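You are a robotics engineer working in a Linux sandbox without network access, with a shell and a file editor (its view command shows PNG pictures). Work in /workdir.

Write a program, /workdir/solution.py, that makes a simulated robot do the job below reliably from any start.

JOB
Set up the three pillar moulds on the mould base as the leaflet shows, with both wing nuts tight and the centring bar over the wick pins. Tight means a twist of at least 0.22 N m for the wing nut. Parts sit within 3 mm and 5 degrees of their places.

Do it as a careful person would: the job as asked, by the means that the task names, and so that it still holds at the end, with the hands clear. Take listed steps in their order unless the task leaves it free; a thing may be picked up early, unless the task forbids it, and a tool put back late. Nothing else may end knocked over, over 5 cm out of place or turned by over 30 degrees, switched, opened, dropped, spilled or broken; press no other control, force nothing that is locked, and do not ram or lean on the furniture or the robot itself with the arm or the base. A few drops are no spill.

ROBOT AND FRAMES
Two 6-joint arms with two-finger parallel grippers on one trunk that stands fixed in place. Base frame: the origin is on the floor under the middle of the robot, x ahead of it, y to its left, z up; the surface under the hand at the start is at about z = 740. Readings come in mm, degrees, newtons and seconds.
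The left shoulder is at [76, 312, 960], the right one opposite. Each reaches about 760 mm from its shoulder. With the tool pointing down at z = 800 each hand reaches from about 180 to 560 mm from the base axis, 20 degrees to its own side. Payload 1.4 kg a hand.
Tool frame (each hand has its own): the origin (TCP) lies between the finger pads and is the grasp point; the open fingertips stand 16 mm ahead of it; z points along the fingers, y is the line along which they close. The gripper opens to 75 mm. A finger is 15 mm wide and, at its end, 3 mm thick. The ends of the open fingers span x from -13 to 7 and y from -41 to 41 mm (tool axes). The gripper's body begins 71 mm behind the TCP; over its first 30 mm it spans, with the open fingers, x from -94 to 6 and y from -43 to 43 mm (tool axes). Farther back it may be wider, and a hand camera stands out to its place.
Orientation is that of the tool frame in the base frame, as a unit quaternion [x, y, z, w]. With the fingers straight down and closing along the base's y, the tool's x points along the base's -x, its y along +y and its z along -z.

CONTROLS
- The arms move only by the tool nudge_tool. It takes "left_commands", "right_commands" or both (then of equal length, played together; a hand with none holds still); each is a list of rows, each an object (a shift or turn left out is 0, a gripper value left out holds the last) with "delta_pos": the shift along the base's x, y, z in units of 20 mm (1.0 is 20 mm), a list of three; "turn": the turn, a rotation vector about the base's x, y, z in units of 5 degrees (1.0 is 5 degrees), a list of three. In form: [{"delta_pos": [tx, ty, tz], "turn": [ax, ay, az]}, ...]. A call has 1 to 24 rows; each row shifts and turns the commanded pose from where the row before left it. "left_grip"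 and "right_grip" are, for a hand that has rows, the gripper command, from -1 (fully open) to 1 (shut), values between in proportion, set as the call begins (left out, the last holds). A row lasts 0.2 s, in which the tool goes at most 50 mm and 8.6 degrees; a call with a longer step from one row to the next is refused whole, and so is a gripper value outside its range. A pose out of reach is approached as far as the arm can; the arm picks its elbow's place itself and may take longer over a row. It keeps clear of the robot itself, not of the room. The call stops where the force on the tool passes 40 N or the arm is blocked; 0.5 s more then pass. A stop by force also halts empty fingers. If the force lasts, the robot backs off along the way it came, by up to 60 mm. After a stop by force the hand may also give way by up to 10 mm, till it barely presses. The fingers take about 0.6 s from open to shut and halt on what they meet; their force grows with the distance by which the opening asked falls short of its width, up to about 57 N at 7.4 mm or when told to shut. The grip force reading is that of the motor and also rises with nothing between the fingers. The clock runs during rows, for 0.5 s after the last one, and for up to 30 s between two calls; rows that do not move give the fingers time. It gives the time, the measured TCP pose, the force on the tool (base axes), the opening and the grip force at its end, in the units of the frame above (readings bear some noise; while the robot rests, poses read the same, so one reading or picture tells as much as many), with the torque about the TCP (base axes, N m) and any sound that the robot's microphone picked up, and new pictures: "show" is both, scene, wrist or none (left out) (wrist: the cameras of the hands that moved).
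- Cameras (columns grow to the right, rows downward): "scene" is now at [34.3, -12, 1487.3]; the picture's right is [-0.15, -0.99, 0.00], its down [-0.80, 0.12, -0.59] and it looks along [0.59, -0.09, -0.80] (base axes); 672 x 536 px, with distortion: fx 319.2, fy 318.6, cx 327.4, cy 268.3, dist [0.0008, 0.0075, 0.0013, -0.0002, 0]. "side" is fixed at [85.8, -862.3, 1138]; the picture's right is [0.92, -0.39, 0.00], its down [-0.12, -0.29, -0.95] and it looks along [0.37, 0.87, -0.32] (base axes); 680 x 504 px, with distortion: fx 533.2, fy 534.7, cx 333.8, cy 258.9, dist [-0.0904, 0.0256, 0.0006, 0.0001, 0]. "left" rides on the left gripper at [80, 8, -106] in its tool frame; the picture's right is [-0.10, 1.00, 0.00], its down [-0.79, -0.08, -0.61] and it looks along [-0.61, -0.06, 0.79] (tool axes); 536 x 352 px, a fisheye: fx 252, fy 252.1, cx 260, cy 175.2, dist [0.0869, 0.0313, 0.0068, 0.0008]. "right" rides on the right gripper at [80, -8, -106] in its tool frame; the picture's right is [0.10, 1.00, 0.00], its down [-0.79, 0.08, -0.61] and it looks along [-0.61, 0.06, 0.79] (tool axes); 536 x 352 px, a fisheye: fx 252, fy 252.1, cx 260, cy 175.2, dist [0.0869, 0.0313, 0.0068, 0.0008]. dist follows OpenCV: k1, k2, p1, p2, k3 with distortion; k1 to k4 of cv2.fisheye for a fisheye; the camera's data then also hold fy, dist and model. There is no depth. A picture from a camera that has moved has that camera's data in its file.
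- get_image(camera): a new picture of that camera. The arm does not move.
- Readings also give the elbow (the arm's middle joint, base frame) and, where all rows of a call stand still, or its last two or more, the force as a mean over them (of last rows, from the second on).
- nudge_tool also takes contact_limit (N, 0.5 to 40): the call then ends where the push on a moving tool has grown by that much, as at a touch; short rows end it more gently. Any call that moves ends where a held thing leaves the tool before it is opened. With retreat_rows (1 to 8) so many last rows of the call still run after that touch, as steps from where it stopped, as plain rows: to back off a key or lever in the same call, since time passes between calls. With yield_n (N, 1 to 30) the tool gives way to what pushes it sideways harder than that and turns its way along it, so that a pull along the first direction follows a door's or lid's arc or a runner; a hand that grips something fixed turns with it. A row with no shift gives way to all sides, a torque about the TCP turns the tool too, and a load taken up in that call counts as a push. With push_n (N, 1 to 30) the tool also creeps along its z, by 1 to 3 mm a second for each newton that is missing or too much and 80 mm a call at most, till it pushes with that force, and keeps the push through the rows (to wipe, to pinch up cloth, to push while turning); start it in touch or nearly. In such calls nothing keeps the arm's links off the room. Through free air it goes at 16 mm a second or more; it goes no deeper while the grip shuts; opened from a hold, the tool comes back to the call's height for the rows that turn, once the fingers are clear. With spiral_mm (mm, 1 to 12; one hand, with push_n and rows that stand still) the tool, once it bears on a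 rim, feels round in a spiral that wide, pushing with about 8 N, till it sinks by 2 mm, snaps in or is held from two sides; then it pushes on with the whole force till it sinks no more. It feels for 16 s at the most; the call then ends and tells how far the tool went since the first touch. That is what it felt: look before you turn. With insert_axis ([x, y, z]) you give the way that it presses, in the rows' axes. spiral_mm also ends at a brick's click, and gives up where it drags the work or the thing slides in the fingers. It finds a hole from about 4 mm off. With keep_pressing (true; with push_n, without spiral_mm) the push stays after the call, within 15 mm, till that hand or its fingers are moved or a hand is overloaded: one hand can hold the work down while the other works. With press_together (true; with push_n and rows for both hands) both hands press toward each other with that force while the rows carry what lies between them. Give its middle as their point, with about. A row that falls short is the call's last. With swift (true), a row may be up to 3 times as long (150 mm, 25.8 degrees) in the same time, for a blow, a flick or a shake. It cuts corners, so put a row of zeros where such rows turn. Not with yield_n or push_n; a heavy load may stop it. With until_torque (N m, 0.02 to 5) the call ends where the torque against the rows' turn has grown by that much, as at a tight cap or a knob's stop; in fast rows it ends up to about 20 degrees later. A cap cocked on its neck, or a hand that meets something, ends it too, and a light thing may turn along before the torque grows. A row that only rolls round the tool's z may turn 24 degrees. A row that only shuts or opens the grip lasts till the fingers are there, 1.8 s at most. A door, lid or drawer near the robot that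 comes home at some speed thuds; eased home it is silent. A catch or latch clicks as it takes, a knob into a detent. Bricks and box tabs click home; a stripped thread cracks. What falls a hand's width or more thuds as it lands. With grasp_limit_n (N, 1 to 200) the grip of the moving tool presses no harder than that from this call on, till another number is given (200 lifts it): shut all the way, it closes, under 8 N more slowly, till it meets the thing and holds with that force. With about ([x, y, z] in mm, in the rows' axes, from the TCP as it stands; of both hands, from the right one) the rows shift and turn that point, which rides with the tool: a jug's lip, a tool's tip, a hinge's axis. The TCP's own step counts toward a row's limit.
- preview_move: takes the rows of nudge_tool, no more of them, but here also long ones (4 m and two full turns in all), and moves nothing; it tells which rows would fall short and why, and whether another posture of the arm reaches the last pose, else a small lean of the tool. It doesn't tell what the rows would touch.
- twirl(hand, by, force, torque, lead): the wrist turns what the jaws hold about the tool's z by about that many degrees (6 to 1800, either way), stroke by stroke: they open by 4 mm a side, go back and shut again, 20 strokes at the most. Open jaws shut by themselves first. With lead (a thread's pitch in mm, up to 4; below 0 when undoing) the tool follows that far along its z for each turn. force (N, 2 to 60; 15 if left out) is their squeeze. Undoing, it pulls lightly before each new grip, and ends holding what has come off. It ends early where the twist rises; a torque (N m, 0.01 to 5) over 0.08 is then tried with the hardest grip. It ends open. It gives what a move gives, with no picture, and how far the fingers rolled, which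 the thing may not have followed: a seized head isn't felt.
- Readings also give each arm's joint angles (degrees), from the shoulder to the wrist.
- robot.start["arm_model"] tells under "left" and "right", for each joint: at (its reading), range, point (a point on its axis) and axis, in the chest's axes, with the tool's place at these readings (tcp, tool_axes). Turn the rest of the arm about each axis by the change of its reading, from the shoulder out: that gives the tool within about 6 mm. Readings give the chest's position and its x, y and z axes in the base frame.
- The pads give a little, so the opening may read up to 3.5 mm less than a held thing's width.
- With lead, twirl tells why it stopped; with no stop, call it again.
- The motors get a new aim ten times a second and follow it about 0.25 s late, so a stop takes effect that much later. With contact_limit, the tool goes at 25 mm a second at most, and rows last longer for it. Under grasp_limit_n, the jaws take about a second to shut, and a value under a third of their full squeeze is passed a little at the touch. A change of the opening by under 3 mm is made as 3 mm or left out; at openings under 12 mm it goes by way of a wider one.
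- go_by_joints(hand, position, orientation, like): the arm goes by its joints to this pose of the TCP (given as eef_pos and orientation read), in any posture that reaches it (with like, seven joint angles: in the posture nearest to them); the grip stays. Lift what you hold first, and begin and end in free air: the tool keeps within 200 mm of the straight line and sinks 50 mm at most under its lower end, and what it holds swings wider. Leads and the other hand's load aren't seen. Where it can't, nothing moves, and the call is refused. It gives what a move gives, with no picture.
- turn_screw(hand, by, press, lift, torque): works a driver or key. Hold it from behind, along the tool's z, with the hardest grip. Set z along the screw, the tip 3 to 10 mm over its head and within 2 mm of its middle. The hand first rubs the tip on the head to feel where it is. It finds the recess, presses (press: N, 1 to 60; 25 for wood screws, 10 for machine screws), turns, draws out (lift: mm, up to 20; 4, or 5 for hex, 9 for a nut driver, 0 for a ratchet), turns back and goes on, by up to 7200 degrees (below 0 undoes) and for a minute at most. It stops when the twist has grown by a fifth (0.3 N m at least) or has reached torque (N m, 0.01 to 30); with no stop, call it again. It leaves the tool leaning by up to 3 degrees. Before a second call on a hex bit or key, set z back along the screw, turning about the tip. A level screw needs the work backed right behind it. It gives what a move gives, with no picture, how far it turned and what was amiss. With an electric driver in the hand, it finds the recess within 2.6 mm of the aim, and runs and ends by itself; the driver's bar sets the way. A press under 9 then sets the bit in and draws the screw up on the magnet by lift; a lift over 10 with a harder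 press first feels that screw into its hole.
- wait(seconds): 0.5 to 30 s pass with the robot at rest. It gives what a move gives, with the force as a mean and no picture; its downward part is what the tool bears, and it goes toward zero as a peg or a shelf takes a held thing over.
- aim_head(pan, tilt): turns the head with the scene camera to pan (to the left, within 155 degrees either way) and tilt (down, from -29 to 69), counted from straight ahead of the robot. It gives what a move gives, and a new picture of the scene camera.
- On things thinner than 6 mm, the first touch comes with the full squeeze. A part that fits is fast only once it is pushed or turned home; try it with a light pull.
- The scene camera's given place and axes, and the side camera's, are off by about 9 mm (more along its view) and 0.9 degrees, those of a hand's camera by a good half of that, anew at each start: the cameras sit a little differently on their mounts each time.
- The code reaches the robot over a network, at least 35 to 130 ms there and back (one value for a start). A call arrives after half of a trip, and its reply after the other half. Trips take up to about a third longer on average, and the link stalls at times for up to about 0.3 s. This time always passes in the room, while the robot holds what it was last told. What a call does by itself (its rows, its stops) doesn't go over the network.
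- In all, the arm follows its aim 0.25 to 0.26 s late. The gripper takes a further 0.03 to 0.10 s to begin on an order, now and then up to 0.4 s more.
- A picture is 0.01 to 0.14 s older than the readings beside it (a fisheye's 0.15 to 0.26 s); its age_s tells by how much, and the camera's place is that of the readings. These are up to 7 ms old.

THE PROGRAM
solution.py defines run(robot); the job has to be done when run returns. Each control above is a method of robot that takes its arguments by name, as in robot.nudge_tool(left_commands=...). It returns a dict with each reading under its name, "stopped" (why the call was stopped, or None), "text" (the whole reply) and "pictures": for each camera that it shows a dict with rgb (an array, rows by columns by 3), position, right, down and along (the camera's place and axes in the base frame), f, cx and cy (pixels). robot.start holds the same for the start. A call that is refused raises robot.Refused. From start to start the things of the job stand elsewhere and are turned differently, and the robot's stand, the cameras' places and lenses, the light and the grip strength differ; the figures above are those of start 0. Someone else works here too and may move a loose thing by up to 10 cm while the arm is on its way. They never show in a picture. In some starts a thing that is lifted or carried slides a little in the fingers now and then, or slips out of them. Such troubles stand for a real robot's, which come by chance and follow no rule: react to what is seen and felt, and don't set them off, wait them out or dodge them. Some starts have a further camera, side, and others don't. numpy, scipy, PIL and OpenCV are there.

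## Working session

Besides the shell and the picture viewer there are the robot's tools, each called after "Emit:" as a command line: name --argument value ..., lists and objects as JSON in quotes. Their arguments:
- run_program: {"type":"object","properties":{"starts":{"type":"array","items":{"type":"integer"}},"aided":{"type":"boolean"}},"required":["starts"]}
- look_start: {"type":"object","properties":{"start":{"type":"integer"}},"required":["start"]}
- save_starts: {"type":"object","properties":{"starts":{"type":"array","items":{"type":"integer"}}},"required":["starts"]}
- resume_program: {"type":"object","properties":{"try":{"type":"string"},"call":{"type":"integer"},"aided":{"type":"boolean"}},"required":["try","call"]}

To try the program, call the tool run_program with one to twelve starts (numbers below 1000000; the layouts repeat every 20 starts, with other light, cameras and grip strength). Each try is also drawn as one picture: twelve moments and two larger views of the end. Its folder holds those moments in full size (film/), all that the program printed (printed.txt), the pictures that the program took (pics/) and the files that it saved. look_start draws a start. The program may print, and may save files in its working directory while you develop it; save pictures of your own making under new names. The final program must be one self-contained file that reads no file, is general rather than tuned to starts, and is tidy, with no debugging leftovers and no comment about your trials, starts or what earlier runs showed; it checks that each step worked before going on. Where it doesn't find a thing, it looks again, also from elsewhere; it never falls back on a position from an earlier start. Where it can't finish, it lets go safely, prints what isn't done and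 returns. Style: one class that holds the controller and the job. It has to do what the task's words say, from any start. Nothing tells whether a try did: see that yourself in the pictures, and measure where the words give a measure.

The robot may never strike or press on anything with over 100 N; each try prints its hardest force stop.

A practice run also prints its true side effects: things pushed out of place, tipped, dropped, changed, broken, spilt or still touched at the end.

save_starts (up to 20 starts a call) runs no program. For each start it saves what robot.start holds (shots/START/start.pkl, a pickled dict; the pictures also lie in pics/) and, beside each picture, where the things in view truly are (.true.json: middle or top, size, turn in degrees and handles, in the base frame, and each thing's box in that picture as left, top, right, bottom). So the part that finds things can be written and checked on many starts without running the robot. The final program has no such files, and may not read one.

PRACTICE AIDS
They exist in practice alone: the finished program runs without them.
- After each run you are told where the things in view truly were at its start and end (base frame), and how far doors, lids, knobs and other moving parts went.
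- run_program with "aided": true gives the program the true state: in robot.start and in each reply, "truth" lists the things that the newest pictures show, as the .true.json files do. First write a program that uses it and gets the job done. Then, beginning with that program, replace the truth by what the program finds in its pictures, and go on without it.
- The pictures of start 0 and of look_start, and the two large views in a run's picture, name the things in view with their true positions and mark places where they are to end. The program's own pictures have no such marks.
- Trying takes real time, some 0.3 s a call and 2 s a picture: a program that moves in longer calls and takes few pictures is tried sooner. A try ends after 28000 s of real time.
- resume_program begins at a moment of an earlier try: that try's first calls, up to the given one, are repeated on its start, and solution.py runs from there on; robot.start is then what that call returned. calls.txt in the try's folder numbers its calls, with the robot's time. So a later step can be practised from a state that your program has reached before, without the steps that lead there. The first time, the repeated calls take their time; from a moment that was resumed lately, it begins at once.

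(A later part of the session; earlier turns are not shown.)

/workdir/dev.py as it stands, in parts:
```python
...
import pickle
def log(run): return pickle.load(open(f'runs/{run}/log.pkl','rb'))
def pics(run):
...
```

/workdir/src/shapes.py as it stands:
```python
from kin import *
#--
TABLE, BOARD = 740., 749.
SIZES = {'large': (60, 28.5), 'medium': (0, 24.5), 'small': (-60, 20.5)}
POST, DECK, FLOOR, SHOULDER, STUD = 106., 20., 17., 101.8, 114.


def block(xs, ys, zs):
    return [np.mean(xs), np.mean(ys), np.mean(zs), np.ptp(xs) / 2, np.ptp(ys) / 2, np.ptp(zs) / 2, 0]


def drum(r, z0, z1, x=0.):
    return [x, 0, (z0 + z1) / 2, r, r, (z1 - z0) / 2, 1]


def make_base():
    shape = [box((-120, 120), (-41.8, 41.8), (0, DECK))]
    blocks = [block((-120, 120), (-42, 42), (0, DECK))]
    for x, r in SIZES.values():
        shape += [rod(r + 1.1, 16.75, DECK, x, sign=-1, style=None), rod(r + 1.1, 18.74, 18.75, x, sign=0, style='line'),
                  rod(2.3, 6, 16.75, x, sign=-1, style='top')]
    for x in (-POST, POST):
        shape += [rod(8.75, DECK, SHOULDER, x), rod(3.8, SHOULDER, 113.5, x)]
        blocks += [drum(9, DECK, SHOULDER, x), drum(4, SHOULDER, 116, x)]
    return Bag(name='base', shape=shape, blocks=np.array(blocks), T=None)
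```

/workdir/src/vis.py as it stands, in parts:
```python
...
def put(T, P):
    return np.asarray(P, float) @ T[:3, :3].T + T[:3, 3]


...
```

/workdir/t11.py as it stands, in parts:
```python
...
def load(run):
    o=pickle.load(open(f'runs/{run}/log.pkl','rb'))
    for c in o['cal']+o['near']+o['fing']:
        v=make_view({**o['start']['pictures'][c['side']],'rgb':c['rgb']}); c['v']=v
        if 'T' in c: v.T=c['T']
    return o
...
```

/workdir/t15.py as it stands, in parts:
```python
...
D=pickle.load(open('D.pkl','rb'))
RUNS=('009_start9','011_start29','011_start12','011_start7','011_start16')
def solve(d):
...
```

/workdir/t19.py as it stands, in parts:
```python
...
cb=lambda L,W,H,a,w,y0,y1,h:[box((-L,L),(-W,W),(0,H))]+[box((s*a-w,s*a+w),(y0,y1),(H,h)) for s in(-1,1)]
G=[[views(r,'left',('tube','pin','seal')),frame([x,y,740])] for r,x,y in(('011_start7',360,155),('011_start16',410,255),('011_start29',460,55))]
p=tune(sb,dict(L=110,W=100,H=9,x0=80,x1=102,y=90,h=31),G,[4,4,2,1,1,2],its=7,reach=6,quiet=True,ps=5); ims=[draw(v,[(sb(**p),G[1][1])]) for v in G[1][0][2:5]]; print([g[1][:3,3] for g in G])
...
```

```bash
cd /workdir; python - <<'E'
import sys; sys.path.insert(0,'src')
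from shapes import *
import pickle
np.set_printoptions(precision=1,suppress=True,linewidth=190)
for run in ('011_start7','011_start29','011_start12','011_start16','009_start9'):
    o=pickle.load(open(f'runs/{run}/log.pkl','rb'))
    for c in o['near']+o['cal']:
        p=c['read'][:3,3]; foot=np.array([60,300 if c['side']=='left' else -300]); r=np.linalg.norm(p[:2]-foot)
        w=put(c['read'],[-44,0,-150])
        if w[0]<215 or c['q'][2]>135: print(run,c['side'],c.get('name'),c['q'],p,round(r),c['read'][:3,2],'wrist',w,'cam',c['T'][:3,3])
E
grep -n "218" runs/011_start7/calls.txt
```

```text
011_start7 left wick pin [-29.9   8.5 158.3 -19.2  37.5  88.3] [353.8 286.2 877.2] 294 [ 0.7 -0.5 -0.5] wrist [255.7 397.9 925.5] cam [263.  271.9 983.5]
011_start7 left small mould tube [ 21.4   7.9 153.2  -4.8  52.3  86.7] [254.3  77.2 844.6] 296 [ 0.1 -0.7 -0.7] wrist [268.3 207.7 929.5] cam [187.3 100.8 966. ]
011_start7 left medium mould tube [ 39.6  -3.3 161.1   7.6 131.7 -69. ] [289.3 293.4 849.9] 229 [ 0.6  0.4 -0.7] wrist [201.6 196.7 936. ] cam [244.5 318.3 982.2]
011_start7 left large seal [-22.3  -7.1 163.9  17.8  45.3  58.9] [236.8 217.3 853.4] 195 [ 0.3 -0.6 -0.7] wrist [200.3 345.4 935.2] cam [164.7 218.8 969.9]
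011_start7 left large mould tube [-29.8  20.1 167.1 -30.   33.1  77.1] [297.5 248.5 834.7] 243 [ 0.6 -0.6 -0.5] wrist [215.8 373.6 880.8] cam [205.9 249.6 938.9]
011_start7 right centring bar [-57.2  20.7 145.6 -22.1  57.5  98. ] [ 353.4 -522.7  832. ] 368 [ 0.7 -0.1 -0.7] wrist [ 219.5 -531.4  912.2] cam [ 312.4 -456.2  931.4]
011_start7 right wing nut [ 31.8 -19.4 157.3  25.1 117.3 -24.6] [ 249.2 -291.4  851.7] 189 [ 0.5 -0.3 -0.9] wrist [ 206.  -218.   982.8] cam [ 157.9 -351.9  941.1]
011_start7 right wing nut [ 19.2 -20.3 152.9  32.  108.4 -12.7] [ 239.6 -303.1  854.2] 180 [ 0.3 -0.2 -0.9] wrist [ 225.1 -248.4  999.9] cam [ 134.2 -346.5  938.7]
011_start7 right wing nut [-31.9   8.2 158.7 -15.1  51.8  86.5] [ 347.8 -317.4  839.1] 288 [ 0.6  0.3 -0.7] wrist [ 246.  -404.   920.2] cam [ 276.7 -283.   941.8]
011_start7 left None [ 71.5  41.8  75.4  53.8 116.9 -67.3] [310.3 -97.5 893.7] 470 [ 0.5  0.  -0.9] wrist [ 211.3 -129.4 1010.4] cam [ 322.1  -55.  1027.5]
011_start7 left None [ 68.9  22.8 113.2  10.3 117.  -12.2] [289.5 -62.1 863.2] 429 [ 0.6 -0.3 -0.7] wrist [205.2 -56.1 994.7] cam [223.7  43.2 910.1]
011_start7 right None [ 69.8  21.5 121.3  32.6 134.3 -43.9] [291.4 -71.1 873.1] 325 [ 0.7 -0.2 -0.7] wrist [181.2  -4.  961.4] cam [ 260.3 -118.8  990.5]
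011_start7 right None [  1.5 -12.  142.   17.9  54.7   2.9] [ 322.  -195.   906.6] 282 [ 0.4  0.6 -0.7] wrist [ 297.2 -284.1 1032.6] cam [ 207.3 -275.3  926.6]
011_start29 left small seal [ 22.9  23.3 148.9 -25.7  59.3  96.1] [315.2  59.5 808.1] 351 [ 0.2 -0.7 -0.7] wrist [301.7 189.  894.5] cam [236.3  78.4 911.8]
011_start29 left wick pin [ -6.   24.4 135.3 -28.1  50.2 104.8] [480.6 204.  883.7] 431 [ 0.6 -0.6 -0.5] wrist [394.4 324.5 933.6] cam [383.3 201.9 971.7]
011_start29 left small mould tube [  -1.1   34.5  141.7  -51.7   61.9 -107.9] [512.4 267.2 812.4] 454 [ 0.7 -0.5 -0.5] wrist [378.6 298.3 887. ] cam [483.1 372.  870. ]
011_start29 left medium seal [ 28.3  23.1 136.2 -14.2  60.9  98.5] [342.8  12.8 836.1] 403 [ 0.2 -0.7 -0.7] wrist [335.3 142.8 922.5] cam [264.5  36.  938.4]
011_start29 left medium mould tube [ 47.9  29.4 147.8 -43.5 137.3 -98.1] [399.2 150.7 845.9] 371 [ 0.9  0.1 -0.5] wrist [258.7  97.8 889.4] cam [336.9 187.7 943. ]
011_start29 left large seal [ -7.3  16.2 159.2 -25.1  56.1  89.5] [340.1 205.7 811.1] 296 [ 0.5 -0.5 -0.7] wrist [276.  318.8 897.9] cam [261.  190.6 915.9]
011_start29 left large mould tube [  0.7  24.5 147.3 -36.6  46.4  99.6] [402.9 150.1 854.7] 374 [ 0.5 -0.7 -0.5] wrist [344.  285.7 905.6] cam [307.5 167.6 944.3]
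011_start29 right clamp plate [-40.3  25.  165.6 -71.3  79.4  84.6] [ 369.9 -466.1  831.8] 352 [ 0.8 -0.4 -0.5] wrist [ 233.  -442.3  903.4] cam [ 316.8 -346.9  874.6]
011_start29 right centring bar [-54.1  29.2 153.4 -64.   81.5  86. ] [ 349.4 -583.6  828.8] 405 [ 0.6 -0.6 -0.5] wrist [ 224.2 -522.6  899.8] cam [ 330.5 -455.1  871.2]
011_start29 right wing nut [  0.9  -6.  154.7  12.4 114.5 -81.9] [ 293.8 -404.9  846.2] 256 [ 0.3 -0.4 -0.9] wrist [ 259.7 -303.4  960.1] cam [ 243.7 -439.7  971.3]
011_start29 right wing nut [-12.3  -5.5 144.4  27.5 117.4 110.1] [ 318.  -397.   847.6] 276 [ 0.1 -0.5 -0.9] wrist [ 275.6 -354.6  991.9] cam [ 344.2 -281.9  908.3]
011_start29 right wing nut [ 21.3   1.6 156.4  -4.1 128.1 -35.7] [ 315.1 -332.3  833.9] 257 [ 0.5 -0.4 -0.7] wrist [ 262.3 -232.   941.5] cam [ 201.5 -354.6  915.7]
011_start29 left None [ 76.   36.3  84.6  22.  120.2 -99.7] [ 308.1 -196.1  946.3] 555 [ 0.6 -0.4 -0.7] wrist [ 181.5 -154.5 1028.1] cam [ 308.9 -137.5 1054.2]
011_start12 left small seal [-14.8  23.7 149.5 -31.   56.1  94.5] [414.  260.  819.1] 356 [ 0.6 -0.4 -0.7] wrist [321.3 359.6 896.1] cam [343.5 236.3 900. ]
011_start12 left wick pin [-12.   23.1 138.3 -33.2  46.2 102.2] [475.3 239.2 895.9] 420 [ 0.7 -0.6 -0.4] wrist [381.4 357.2 937.1] cam [390.3 236.4 962.4]
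011_start12 left small mould tube [ -5.5  24.5 156.8 -47.8  41.   94.6] [368.6 174.6 853.5] 333 [ 0.5 -0.7 -0.5] wrist [305.3 311.1 895.8] cam [284.6 191.3 922. ]
011_start12 left medium seal [ 11.5  19.2 156.2 -30.7  53.8  90.3] [319.  110.7 821.2] 321 [ 0.3 -0.7 -0.7] wrist [289.8 243.2 898.8] cam [246.2 125.6 903.6]
011_start12 left large seal [-21.    5.  162.7 -13.7  48.7  77.4] [316.5 246.6 839.1] 262 [ 0.5 -0.5 -0.7] wrist [242.9 358.8 919.2] cam [244.8 232.8 926.5]
011_start12 left large mould tube [ -6.9  22.6 149.3 -39.4  41.9  96.4] [407.3 187.7 870.3] 365 [ 0.6 -0.7 -0.5] wrist [337.7 321.2 912.4] cam [323.  200.6 938.7]
011_start12 right clamp plate [  8.2  24.3 148.4 -30.7 136.8 -45.4] [ 373.9 -398.8  816.3] 329 [ 0.5 -0.7 -0.5] wrist [ 330.5 -273.   898.3] cam [ 265.2 -372.9  887.8]
011_start12 right centring bar [-72.9  32.6 140.3 -34.5  45.4  59.6] [ 299.  -587.7  807.9] 374 [ 0.8 -0.2 -0.5] wrist [ 161.6 -591.8  882.4] cam [ 240.  -479.3  861.6]
011_start12 right wing nut [ 31.2   4.4 162.8  -4.8 129.9 -70.6] [ 296.2 -319.4  826.5] 237 [ 0.5 -0.4 -0.7] wrist [ 219.1 -216.3  915.2] cam [ 250.2 -329.9  953.8]
011_start12 left None [ 80.9  66.2  40.6  55.5 147.8 -15.4] [ 287.5 -189.8  895. ] 540 [ 0.9 -0.  -0.5] wrist [ 159.1 -229.6  974.8] cam [ 213.2 -111.6  945.8]
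011_start12 left None [ 40.5  13.9 142.6 -41.5  82.   85.7] [355.8 -39.9 913.9] 451 [ 0.6 -0.7 -0.4] wrist [300.4  91.9 977.2] cam [248.9 -13.8 931.4]
011_start12 right None [-29.2  15.5 154.9 -18.5  36.   87.2] [ 359.1 -283.3  861.6] 300 [ 0.6  0.6 -0.5] wrist [ 267.4 -400.7  909.1] cam [ 269.3 -273.   964.3]
011_start16 left small seal [-35.3  18.5 141.5  37.   47.2  21.4] [255.2 285.3 835.6] 196 [ 0.2 -0.7 -0.7] wrist [245.3 417.6 918.3] cam [178.1 304.8 948.8]
011_start16 left wick pin [ 31.2  14.4 151.  -27.1 137.3 -93.2] [404.  269.1 880.1] 345 [ 0.8  0.4 -0.5] wrist [290.2 174.4 930.4] cam [321.1 289.5 993.5]
011_start16 left small mould tube [-52.3  23.4 152.4 -35.9  39.1  48.2] [349.1 428.9 825.8] 317 [ 0.9 -0.2 -0.5] wrist [227.1 495.2 897.7] cam [234.9 363.2 869.9]
011_start16 left medium seal [-16.   19.7 139.   32.4  45.4  29.9] [271.8 222.8 836. ] 225 [ 0.1 -0.7 -0.7] wrist [291.6 354.2 918.3] cam [200.7 259.4 948.8]
011_start16 left medium mould tube [-27.4   6.6 157.5 -15.   35.1  37.2] [325.2 266.9 858.2] 267 [ 0.6 -0.6 -0.5] wrist [259.2 388.1 931.6] cam [193.7 273.2 903.3]
011_start16 left large seal [ 23.2 -16.6 160.3  22.8 115.5 -72.7] [262.6 332.5 848.1] 205 [ 0.4  0.3 -0.9] wrist [208.5 244.1 965.1] cam [229.6 376.6 978.1]
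011_start16 right centring bar [ 18.6   2.  161.9  -2.5 129.7 -70.8] [ 290.4 -368.4  834. ] 240 [ 0.4 -0.5 -0.7] wrist [ 236.  -251.9  922.9] cam [ 226.1 -386.5  959.1]
011_start16 right wing nut [ 18.3   9.  153.2 -27.7  96.  -81.6] [ 416.8 -245.8  836.3] 361 [ 0.7  0.1 -0.7] wrist [ 304.8 -220.9  942.5] cam [ 355.2 -348.6  914. ]
011_start16 right wing nut [-17.5  19.5 143.5 -16.2  55.4  95. ] [ 425.5 -278.5  838.8] 366 [ 0.6  0.4 -0.7] wrist [ 334.4 -376.8  919.2] cam [ 359.5 -245.5  950.2]
011_start16 right wing nut [ 27.1  11.3 152.1 -28.6  95.7 -81.8] [ 409.2 -189.1  830.9] 366 [ 0.7  0.2 -0.7] wrist [ 295.2 -181.9  937.6] cam [ 364.8 -300.2  909. ]
011_start16 right wing nut [ -6.4  20.1 135.5  -9.9  56.9  52.1] [ 425.1 -220.5  833.8] 374 [ 0.5  0.5 -0.7] wrist [ 375.1 -326.5  937.3] cam [ 307.1 -211.8  900.2]
011_start16 left None [ 71.9  26.7  88.4  55.2 117.3 -18.7] [263.  -34.7 927. ] 391 [ 0.5 -0.  -0.9] wrist [ 191.9  -78.6 1059.1] cam [ 217.5   50.7 1027.5]
011_start16 left None [ 36.5 -15.4 153.3  -2.5  80.5  82.4] [272.4  54.9 904.6] 324 [ 0.5 -0.5 -0.7] wrist [ 237.   165.6 1009.1] cam [153.9  65.1 975.1]
011_start16 right None [ 24.1 -20.5 149.4  14.6  59.2 -79.2] [ 306.1 -137.2  902.7] 295 [ 0.3  0.7 -0.7] wrist [ 246.4 -207.3 1029. ] cam [ 323.5 -272.4  936.2]
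011_start16 right None [ 49.9  -3.2 152.5 -13.9  93.3 -39.8] [298.6 -75.6 850. ] 328 [ 0.5  0.5 -0.7] wrist [ 219.  -113.1  979.2] cam [ 259.5 -206.6  886.5]
011_start16 right None [ 68.4  18.4 100.2  53.3 117.  -16.2] [263.7 -19.3 925.5] 347 [ 0.5 -0.1 -0.9] wrist [ 199.    32.  1058.3] cam [ 209.2 -100.7 1024.1]
011_start16 right None [  4.5  -5.1 147.9  12.8  49.5  80.8] [ 305.1 -139.   904. ] 293 [ 0.3  0.7 -0.7] wrist [ 286.6 -271.3  985.1] cam [ 232.3 -149.6 1016.1]
011_start16 right None [ 33.    1.3 138.6  10.1  83.3  82.1] [311.8 -61.6 868.7] 347 [ 0.4  0.4 -0.9] wrist [ 289.4 -148.7  996.6] cam [212.3 -42.2 956.3]
009_start9 left small seal [ 23.   23.5 149.3 -26.8  59.5  97.1] [315.   58.8 807.4] 351 [ 0.2 -0.7 -0.7] wrist [300.3 188.7 893.2] cam [229.7  76.4 915.9]
009_start9 left wick pin [ -5.7  24.  135.5 -28.4  50.4 105.9] [480.9 202.4 886.3] 432 [ 0.6 -0.6 -0.5] wrist [393.6 322.4 935.6] cam [378.3 196.8 979.2]
009_start9 left small mould tube [  -1.2   34.1  141.4  -50.8   61.7 -107.6] [513.4 268.1 813.7] 455 [ 0.7 -0.5 -0.5] wrist [380.  299.4 888.9] cam [485.2 378.5 874.5]
009_start9 left medium seal [ 28.1  23.7 135.6 -14.1  61.   99.2] [346.5  12.8 835. ] 406 [ 0.2 -0.7 -0.7] wrist [338.3 142.8 921.5] cam [262.9  34.  943. ]
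009_start9 left medium mould tube [ 47.5  28.3 148.1 -42.7 137.2 -98.1] [399.6 154.  849.4] 370 [ 0.9  0.1 -0.5] wrist [259.5 100.3 893.1] cam [335.6 192.9 953.1]
009_start9 left large seal [ -7.9  17.6 159.4 -26.7  56.1  90. ] [340.9 208.4 807.3] 295 [ 0.5 -0.5 -0.7] wrist [275.4 320.6 894.3] cam [257.2 188.7 917.2]
009_start9 left large mould tube [  0.7  24.3 146.5 -36.   46.5 100.7] [408.3 150.3 858.2] 379 [ 0.5 -0.7 -0.5] wrist [348.  285.6 908.1] cam [306.9 165.5 952.5]
009_start9 right clamp plate [-25.8  16.  156.2 -57.   98.9  53.1] [ 419.6 -463.5  851.9] 395 [ 0.7 -0.5 -0.4] wrist [ 299.5 -418.1  941.1] cam [ 347.8 -349.9  836.2]
009_start9 right centring bar [-39.5  23.7 145.  -53.5 101.4  54.4] [ 403.2 -579.5  846.1] 443 [ 0.6 -0.7 -0.4] wrist [ 300.4 -502.2  935. ] cam [ 365.7 -451.2  830.4]
009_start9 right wing nut [  -5.7   -6.   138.6   31.6  103.5 -117.3] [ 345.4 -405.5  888.4] 304 [ 0.2 -0.3 -0.9] wrist [ 296.1 -327.1 1014.4] cam [ 350.4 -456.6 1016.4]
009_start9 right wing nut [ 14.8  -5.4 150.7   0.9 116.  -75.2] [ 367.  -333.7  879. ] 309 [ 0.6 -0.3 -0.7] wrist [ 287.  -247.4  981.9] cam [ 291.3 -390.4  983.5]
009_start9 left None [ 75.9  37.6  82.9  23.1 119.7 -99.6] [ 309.6 -199.4  941.9] 558 [ 0.6 -0.4 -0.7] wrist [ 183.9 -158.4 1025.3] cam [ 309.2 -141.4 1055.3]
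106:106 218.2 s nudge_tool
107:107 218.3 s get_image
```

```bash
cd /workdir; df -h . | tail -1; du -sh runs; ls runs/011_start7/pics | head -8; ls runs; python - <<'E'
import pickle
o=pickle.load(open('runs/011_start7/log.pkl','rb'))
for t in o['scene']['truth']: print({k:v for k,v in t.items() if k not in('box',)})
print(o['scene']['text'][:300]); print(o['scene'].keys(), o['scene']['pictures']['scene'].keys())
E
rm -f runs/00[2-8]*/log.pkl
```

```text
/dev/vda        252G  2.5G   79G   4% /
741M	runs
000_left.json
000_left.png
000_right.json
000_right.png
000_scene.json
000_scene.png
000_side.json
000_side.png
002_start0
003_start18
003_start5
004_start5
005_start5
006_start0
007_start19
008_start1
008_start14
008_start5
008_start9
009_start12
009_start16
009_start7
009_start9
010_start12
011_start12
011_start16
011_start29
011_start7
{'name': 'mould base', 'centre': [376.0, -114.0, 798.0], 'size': [240.0, 84.0, 116.0], 'yaw': -149.0, 'tilt': 0, 'foot_top_z': [740.0, 856.0]}
{'name': 'small seal', 'centre': [497.0, 216.0, 753.0], 'size': [41.0, 41.0, 13.0], 'yaw': -98.0, 'tilt': 21, 'foot_top_z': [739.0, 768.0]}
{'name': 'wick pin', 'centre': [451.0, 224.0, 814.0], 'size': [4.0, 4.0, 126.0], 'yaw': -90.0, 'tilt': 1, 'foot_top_z': [751.0, 877.0]}
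{'name': 'small mould tube', 'centre': [279.0, -17.0, 757.0], 'size': [33.0, 33.0, 80.0], 'yaw': -180.0, 'tilt': 90, 'foot_top_z': [736.0, 778.0]}
{'name': 'medium seal', 'centre': [498.0, 91.0, 753.0], 'size': [49.0, 49.0, 13.0], 'yaw': -96.0, 'tilt': 17, 'foot_top_z': [739.0, 768.0]}
{'name': 'wick pin', 'centre': [451.0, 154.0, 814.0], 'size': [4.0, 4.0, 126.0], 'yaw': -90.0, 'tilt': 1, 'foot_top_z': [751.0, 877.0]}
{'name': 'medium mould tube', 'centre': [376.0, 334.0, 761.0], 'size': [41.0, 41.0, 80.0], 'yaw': 176.0, 'tilt': 90, 'foot_top_z': [734.0, 788.0]}
{'name': 'large seal', 'centre': [281.0, 152.0, 755.0], 'size': [57.0, 57.0, 13.0], 'yaw': 91.0, 'tilt': 0, 'foot_top_z': [749.0, 762.0]}
{'name': 'wick pin', 'centre': [451.0, 85.0, 814.0], 'size': [4.0, 4.0, 126.0], 'yaw': -90.0, 'tilt': 1, 'foot_top_z': [751.0, 877.0]}
{'name': 'large mould tube', 'centre': [367.0, 195.0, 789.0], 'size': [49.0, 49.0, 80.0], 'yaw': 89.0, 'tilt': 0, 'foot_top_z': [749.0, 829.0]}
{'name': 'clamp plate', 'centre': [360.0, -421.0, 761.0], 'size': [236.0, 56.0, 6.0], 'yaw': 0.0, 'tilt': 0, 'foot_top_z': [758.0, 764.0]}
{'name': 'centring bar', 'centre': [404.0, -539.0, 752.0], 'size': [152.0, 16.0, 12.0], 'yaw': 94.0, 'tilt': 5, 'foot_top_z': [740.0, 764.0]}
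{'name': 'wing nut', 'centre': [287.0, -341.0, 755.0], 'size': [39.0, 15.0, 20.0], 'yaw': -5.0, 'tilt': 116, 'foot_top_z': [744.0, 766.0]}
{'name': 'wing nut', 'centre': [406.0, -290.0, 755.0], 'size': [39.0, 15.0, 20.0], 'yaw': 45.0, 'tilt': 116, 'foot_top_z': [744.0, 766.0]}
{'name': 'clamp board', 'centre': [360.0, -395.0, 749.0], 'size': [220.0, 260.0, 18.0], 'yaw': -90.0, 'tilt': 0, 'foot_top_z': [740.0, 758.0]}
{'name': 'seal board', 'centre': [360.0, 155.0, 755.0], 'size': [220.0, 260.0, 31.0], 'yaw': -90.0, 'tilt': 0, 'foot_top_z': [740.0, 771.0]}
time: 8.1
left_eef_pos: [175.9, 299.4, 991.1]
left_orientation: [0.001, 1.0, -0.003, 0.03]
left_force: [0.2, 0.2, 0.4]
left_ft_torque: [-0.03, -0.02, -0.03]
left_opening: 75.0
left_gripper_force: 0.0
left_joint angles: [-0.1, -27.9, 0.0, 122.4, 82.0, 89.7, -0.2]
left_elbow: [-43.1, 299.9, 1193.1]
ri
dict_keys(['stopped', 'text', 'time', 'left_eef_pos', 'left_orientation', 'left_force', 'left_ft_torque', 'left_opening', 'left_gripper_force', 'left_joint angles', 'left_elbow', 'right_eef_pos', 'right_orientation', 'right_force', 'right_ft_torque', 'right_opening', 'right_gripper_force', 'right_joint angles', 'right_elbow', 'chest position', 'chest axes', 'head pan, tilt', 'truth', 'pictures']) dict_keys(['position', 'right', 'down', 'along', 'f', 'cx', 'cy', 'fy', 'dist', 'model', 'age_s', 'rgb'])
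```

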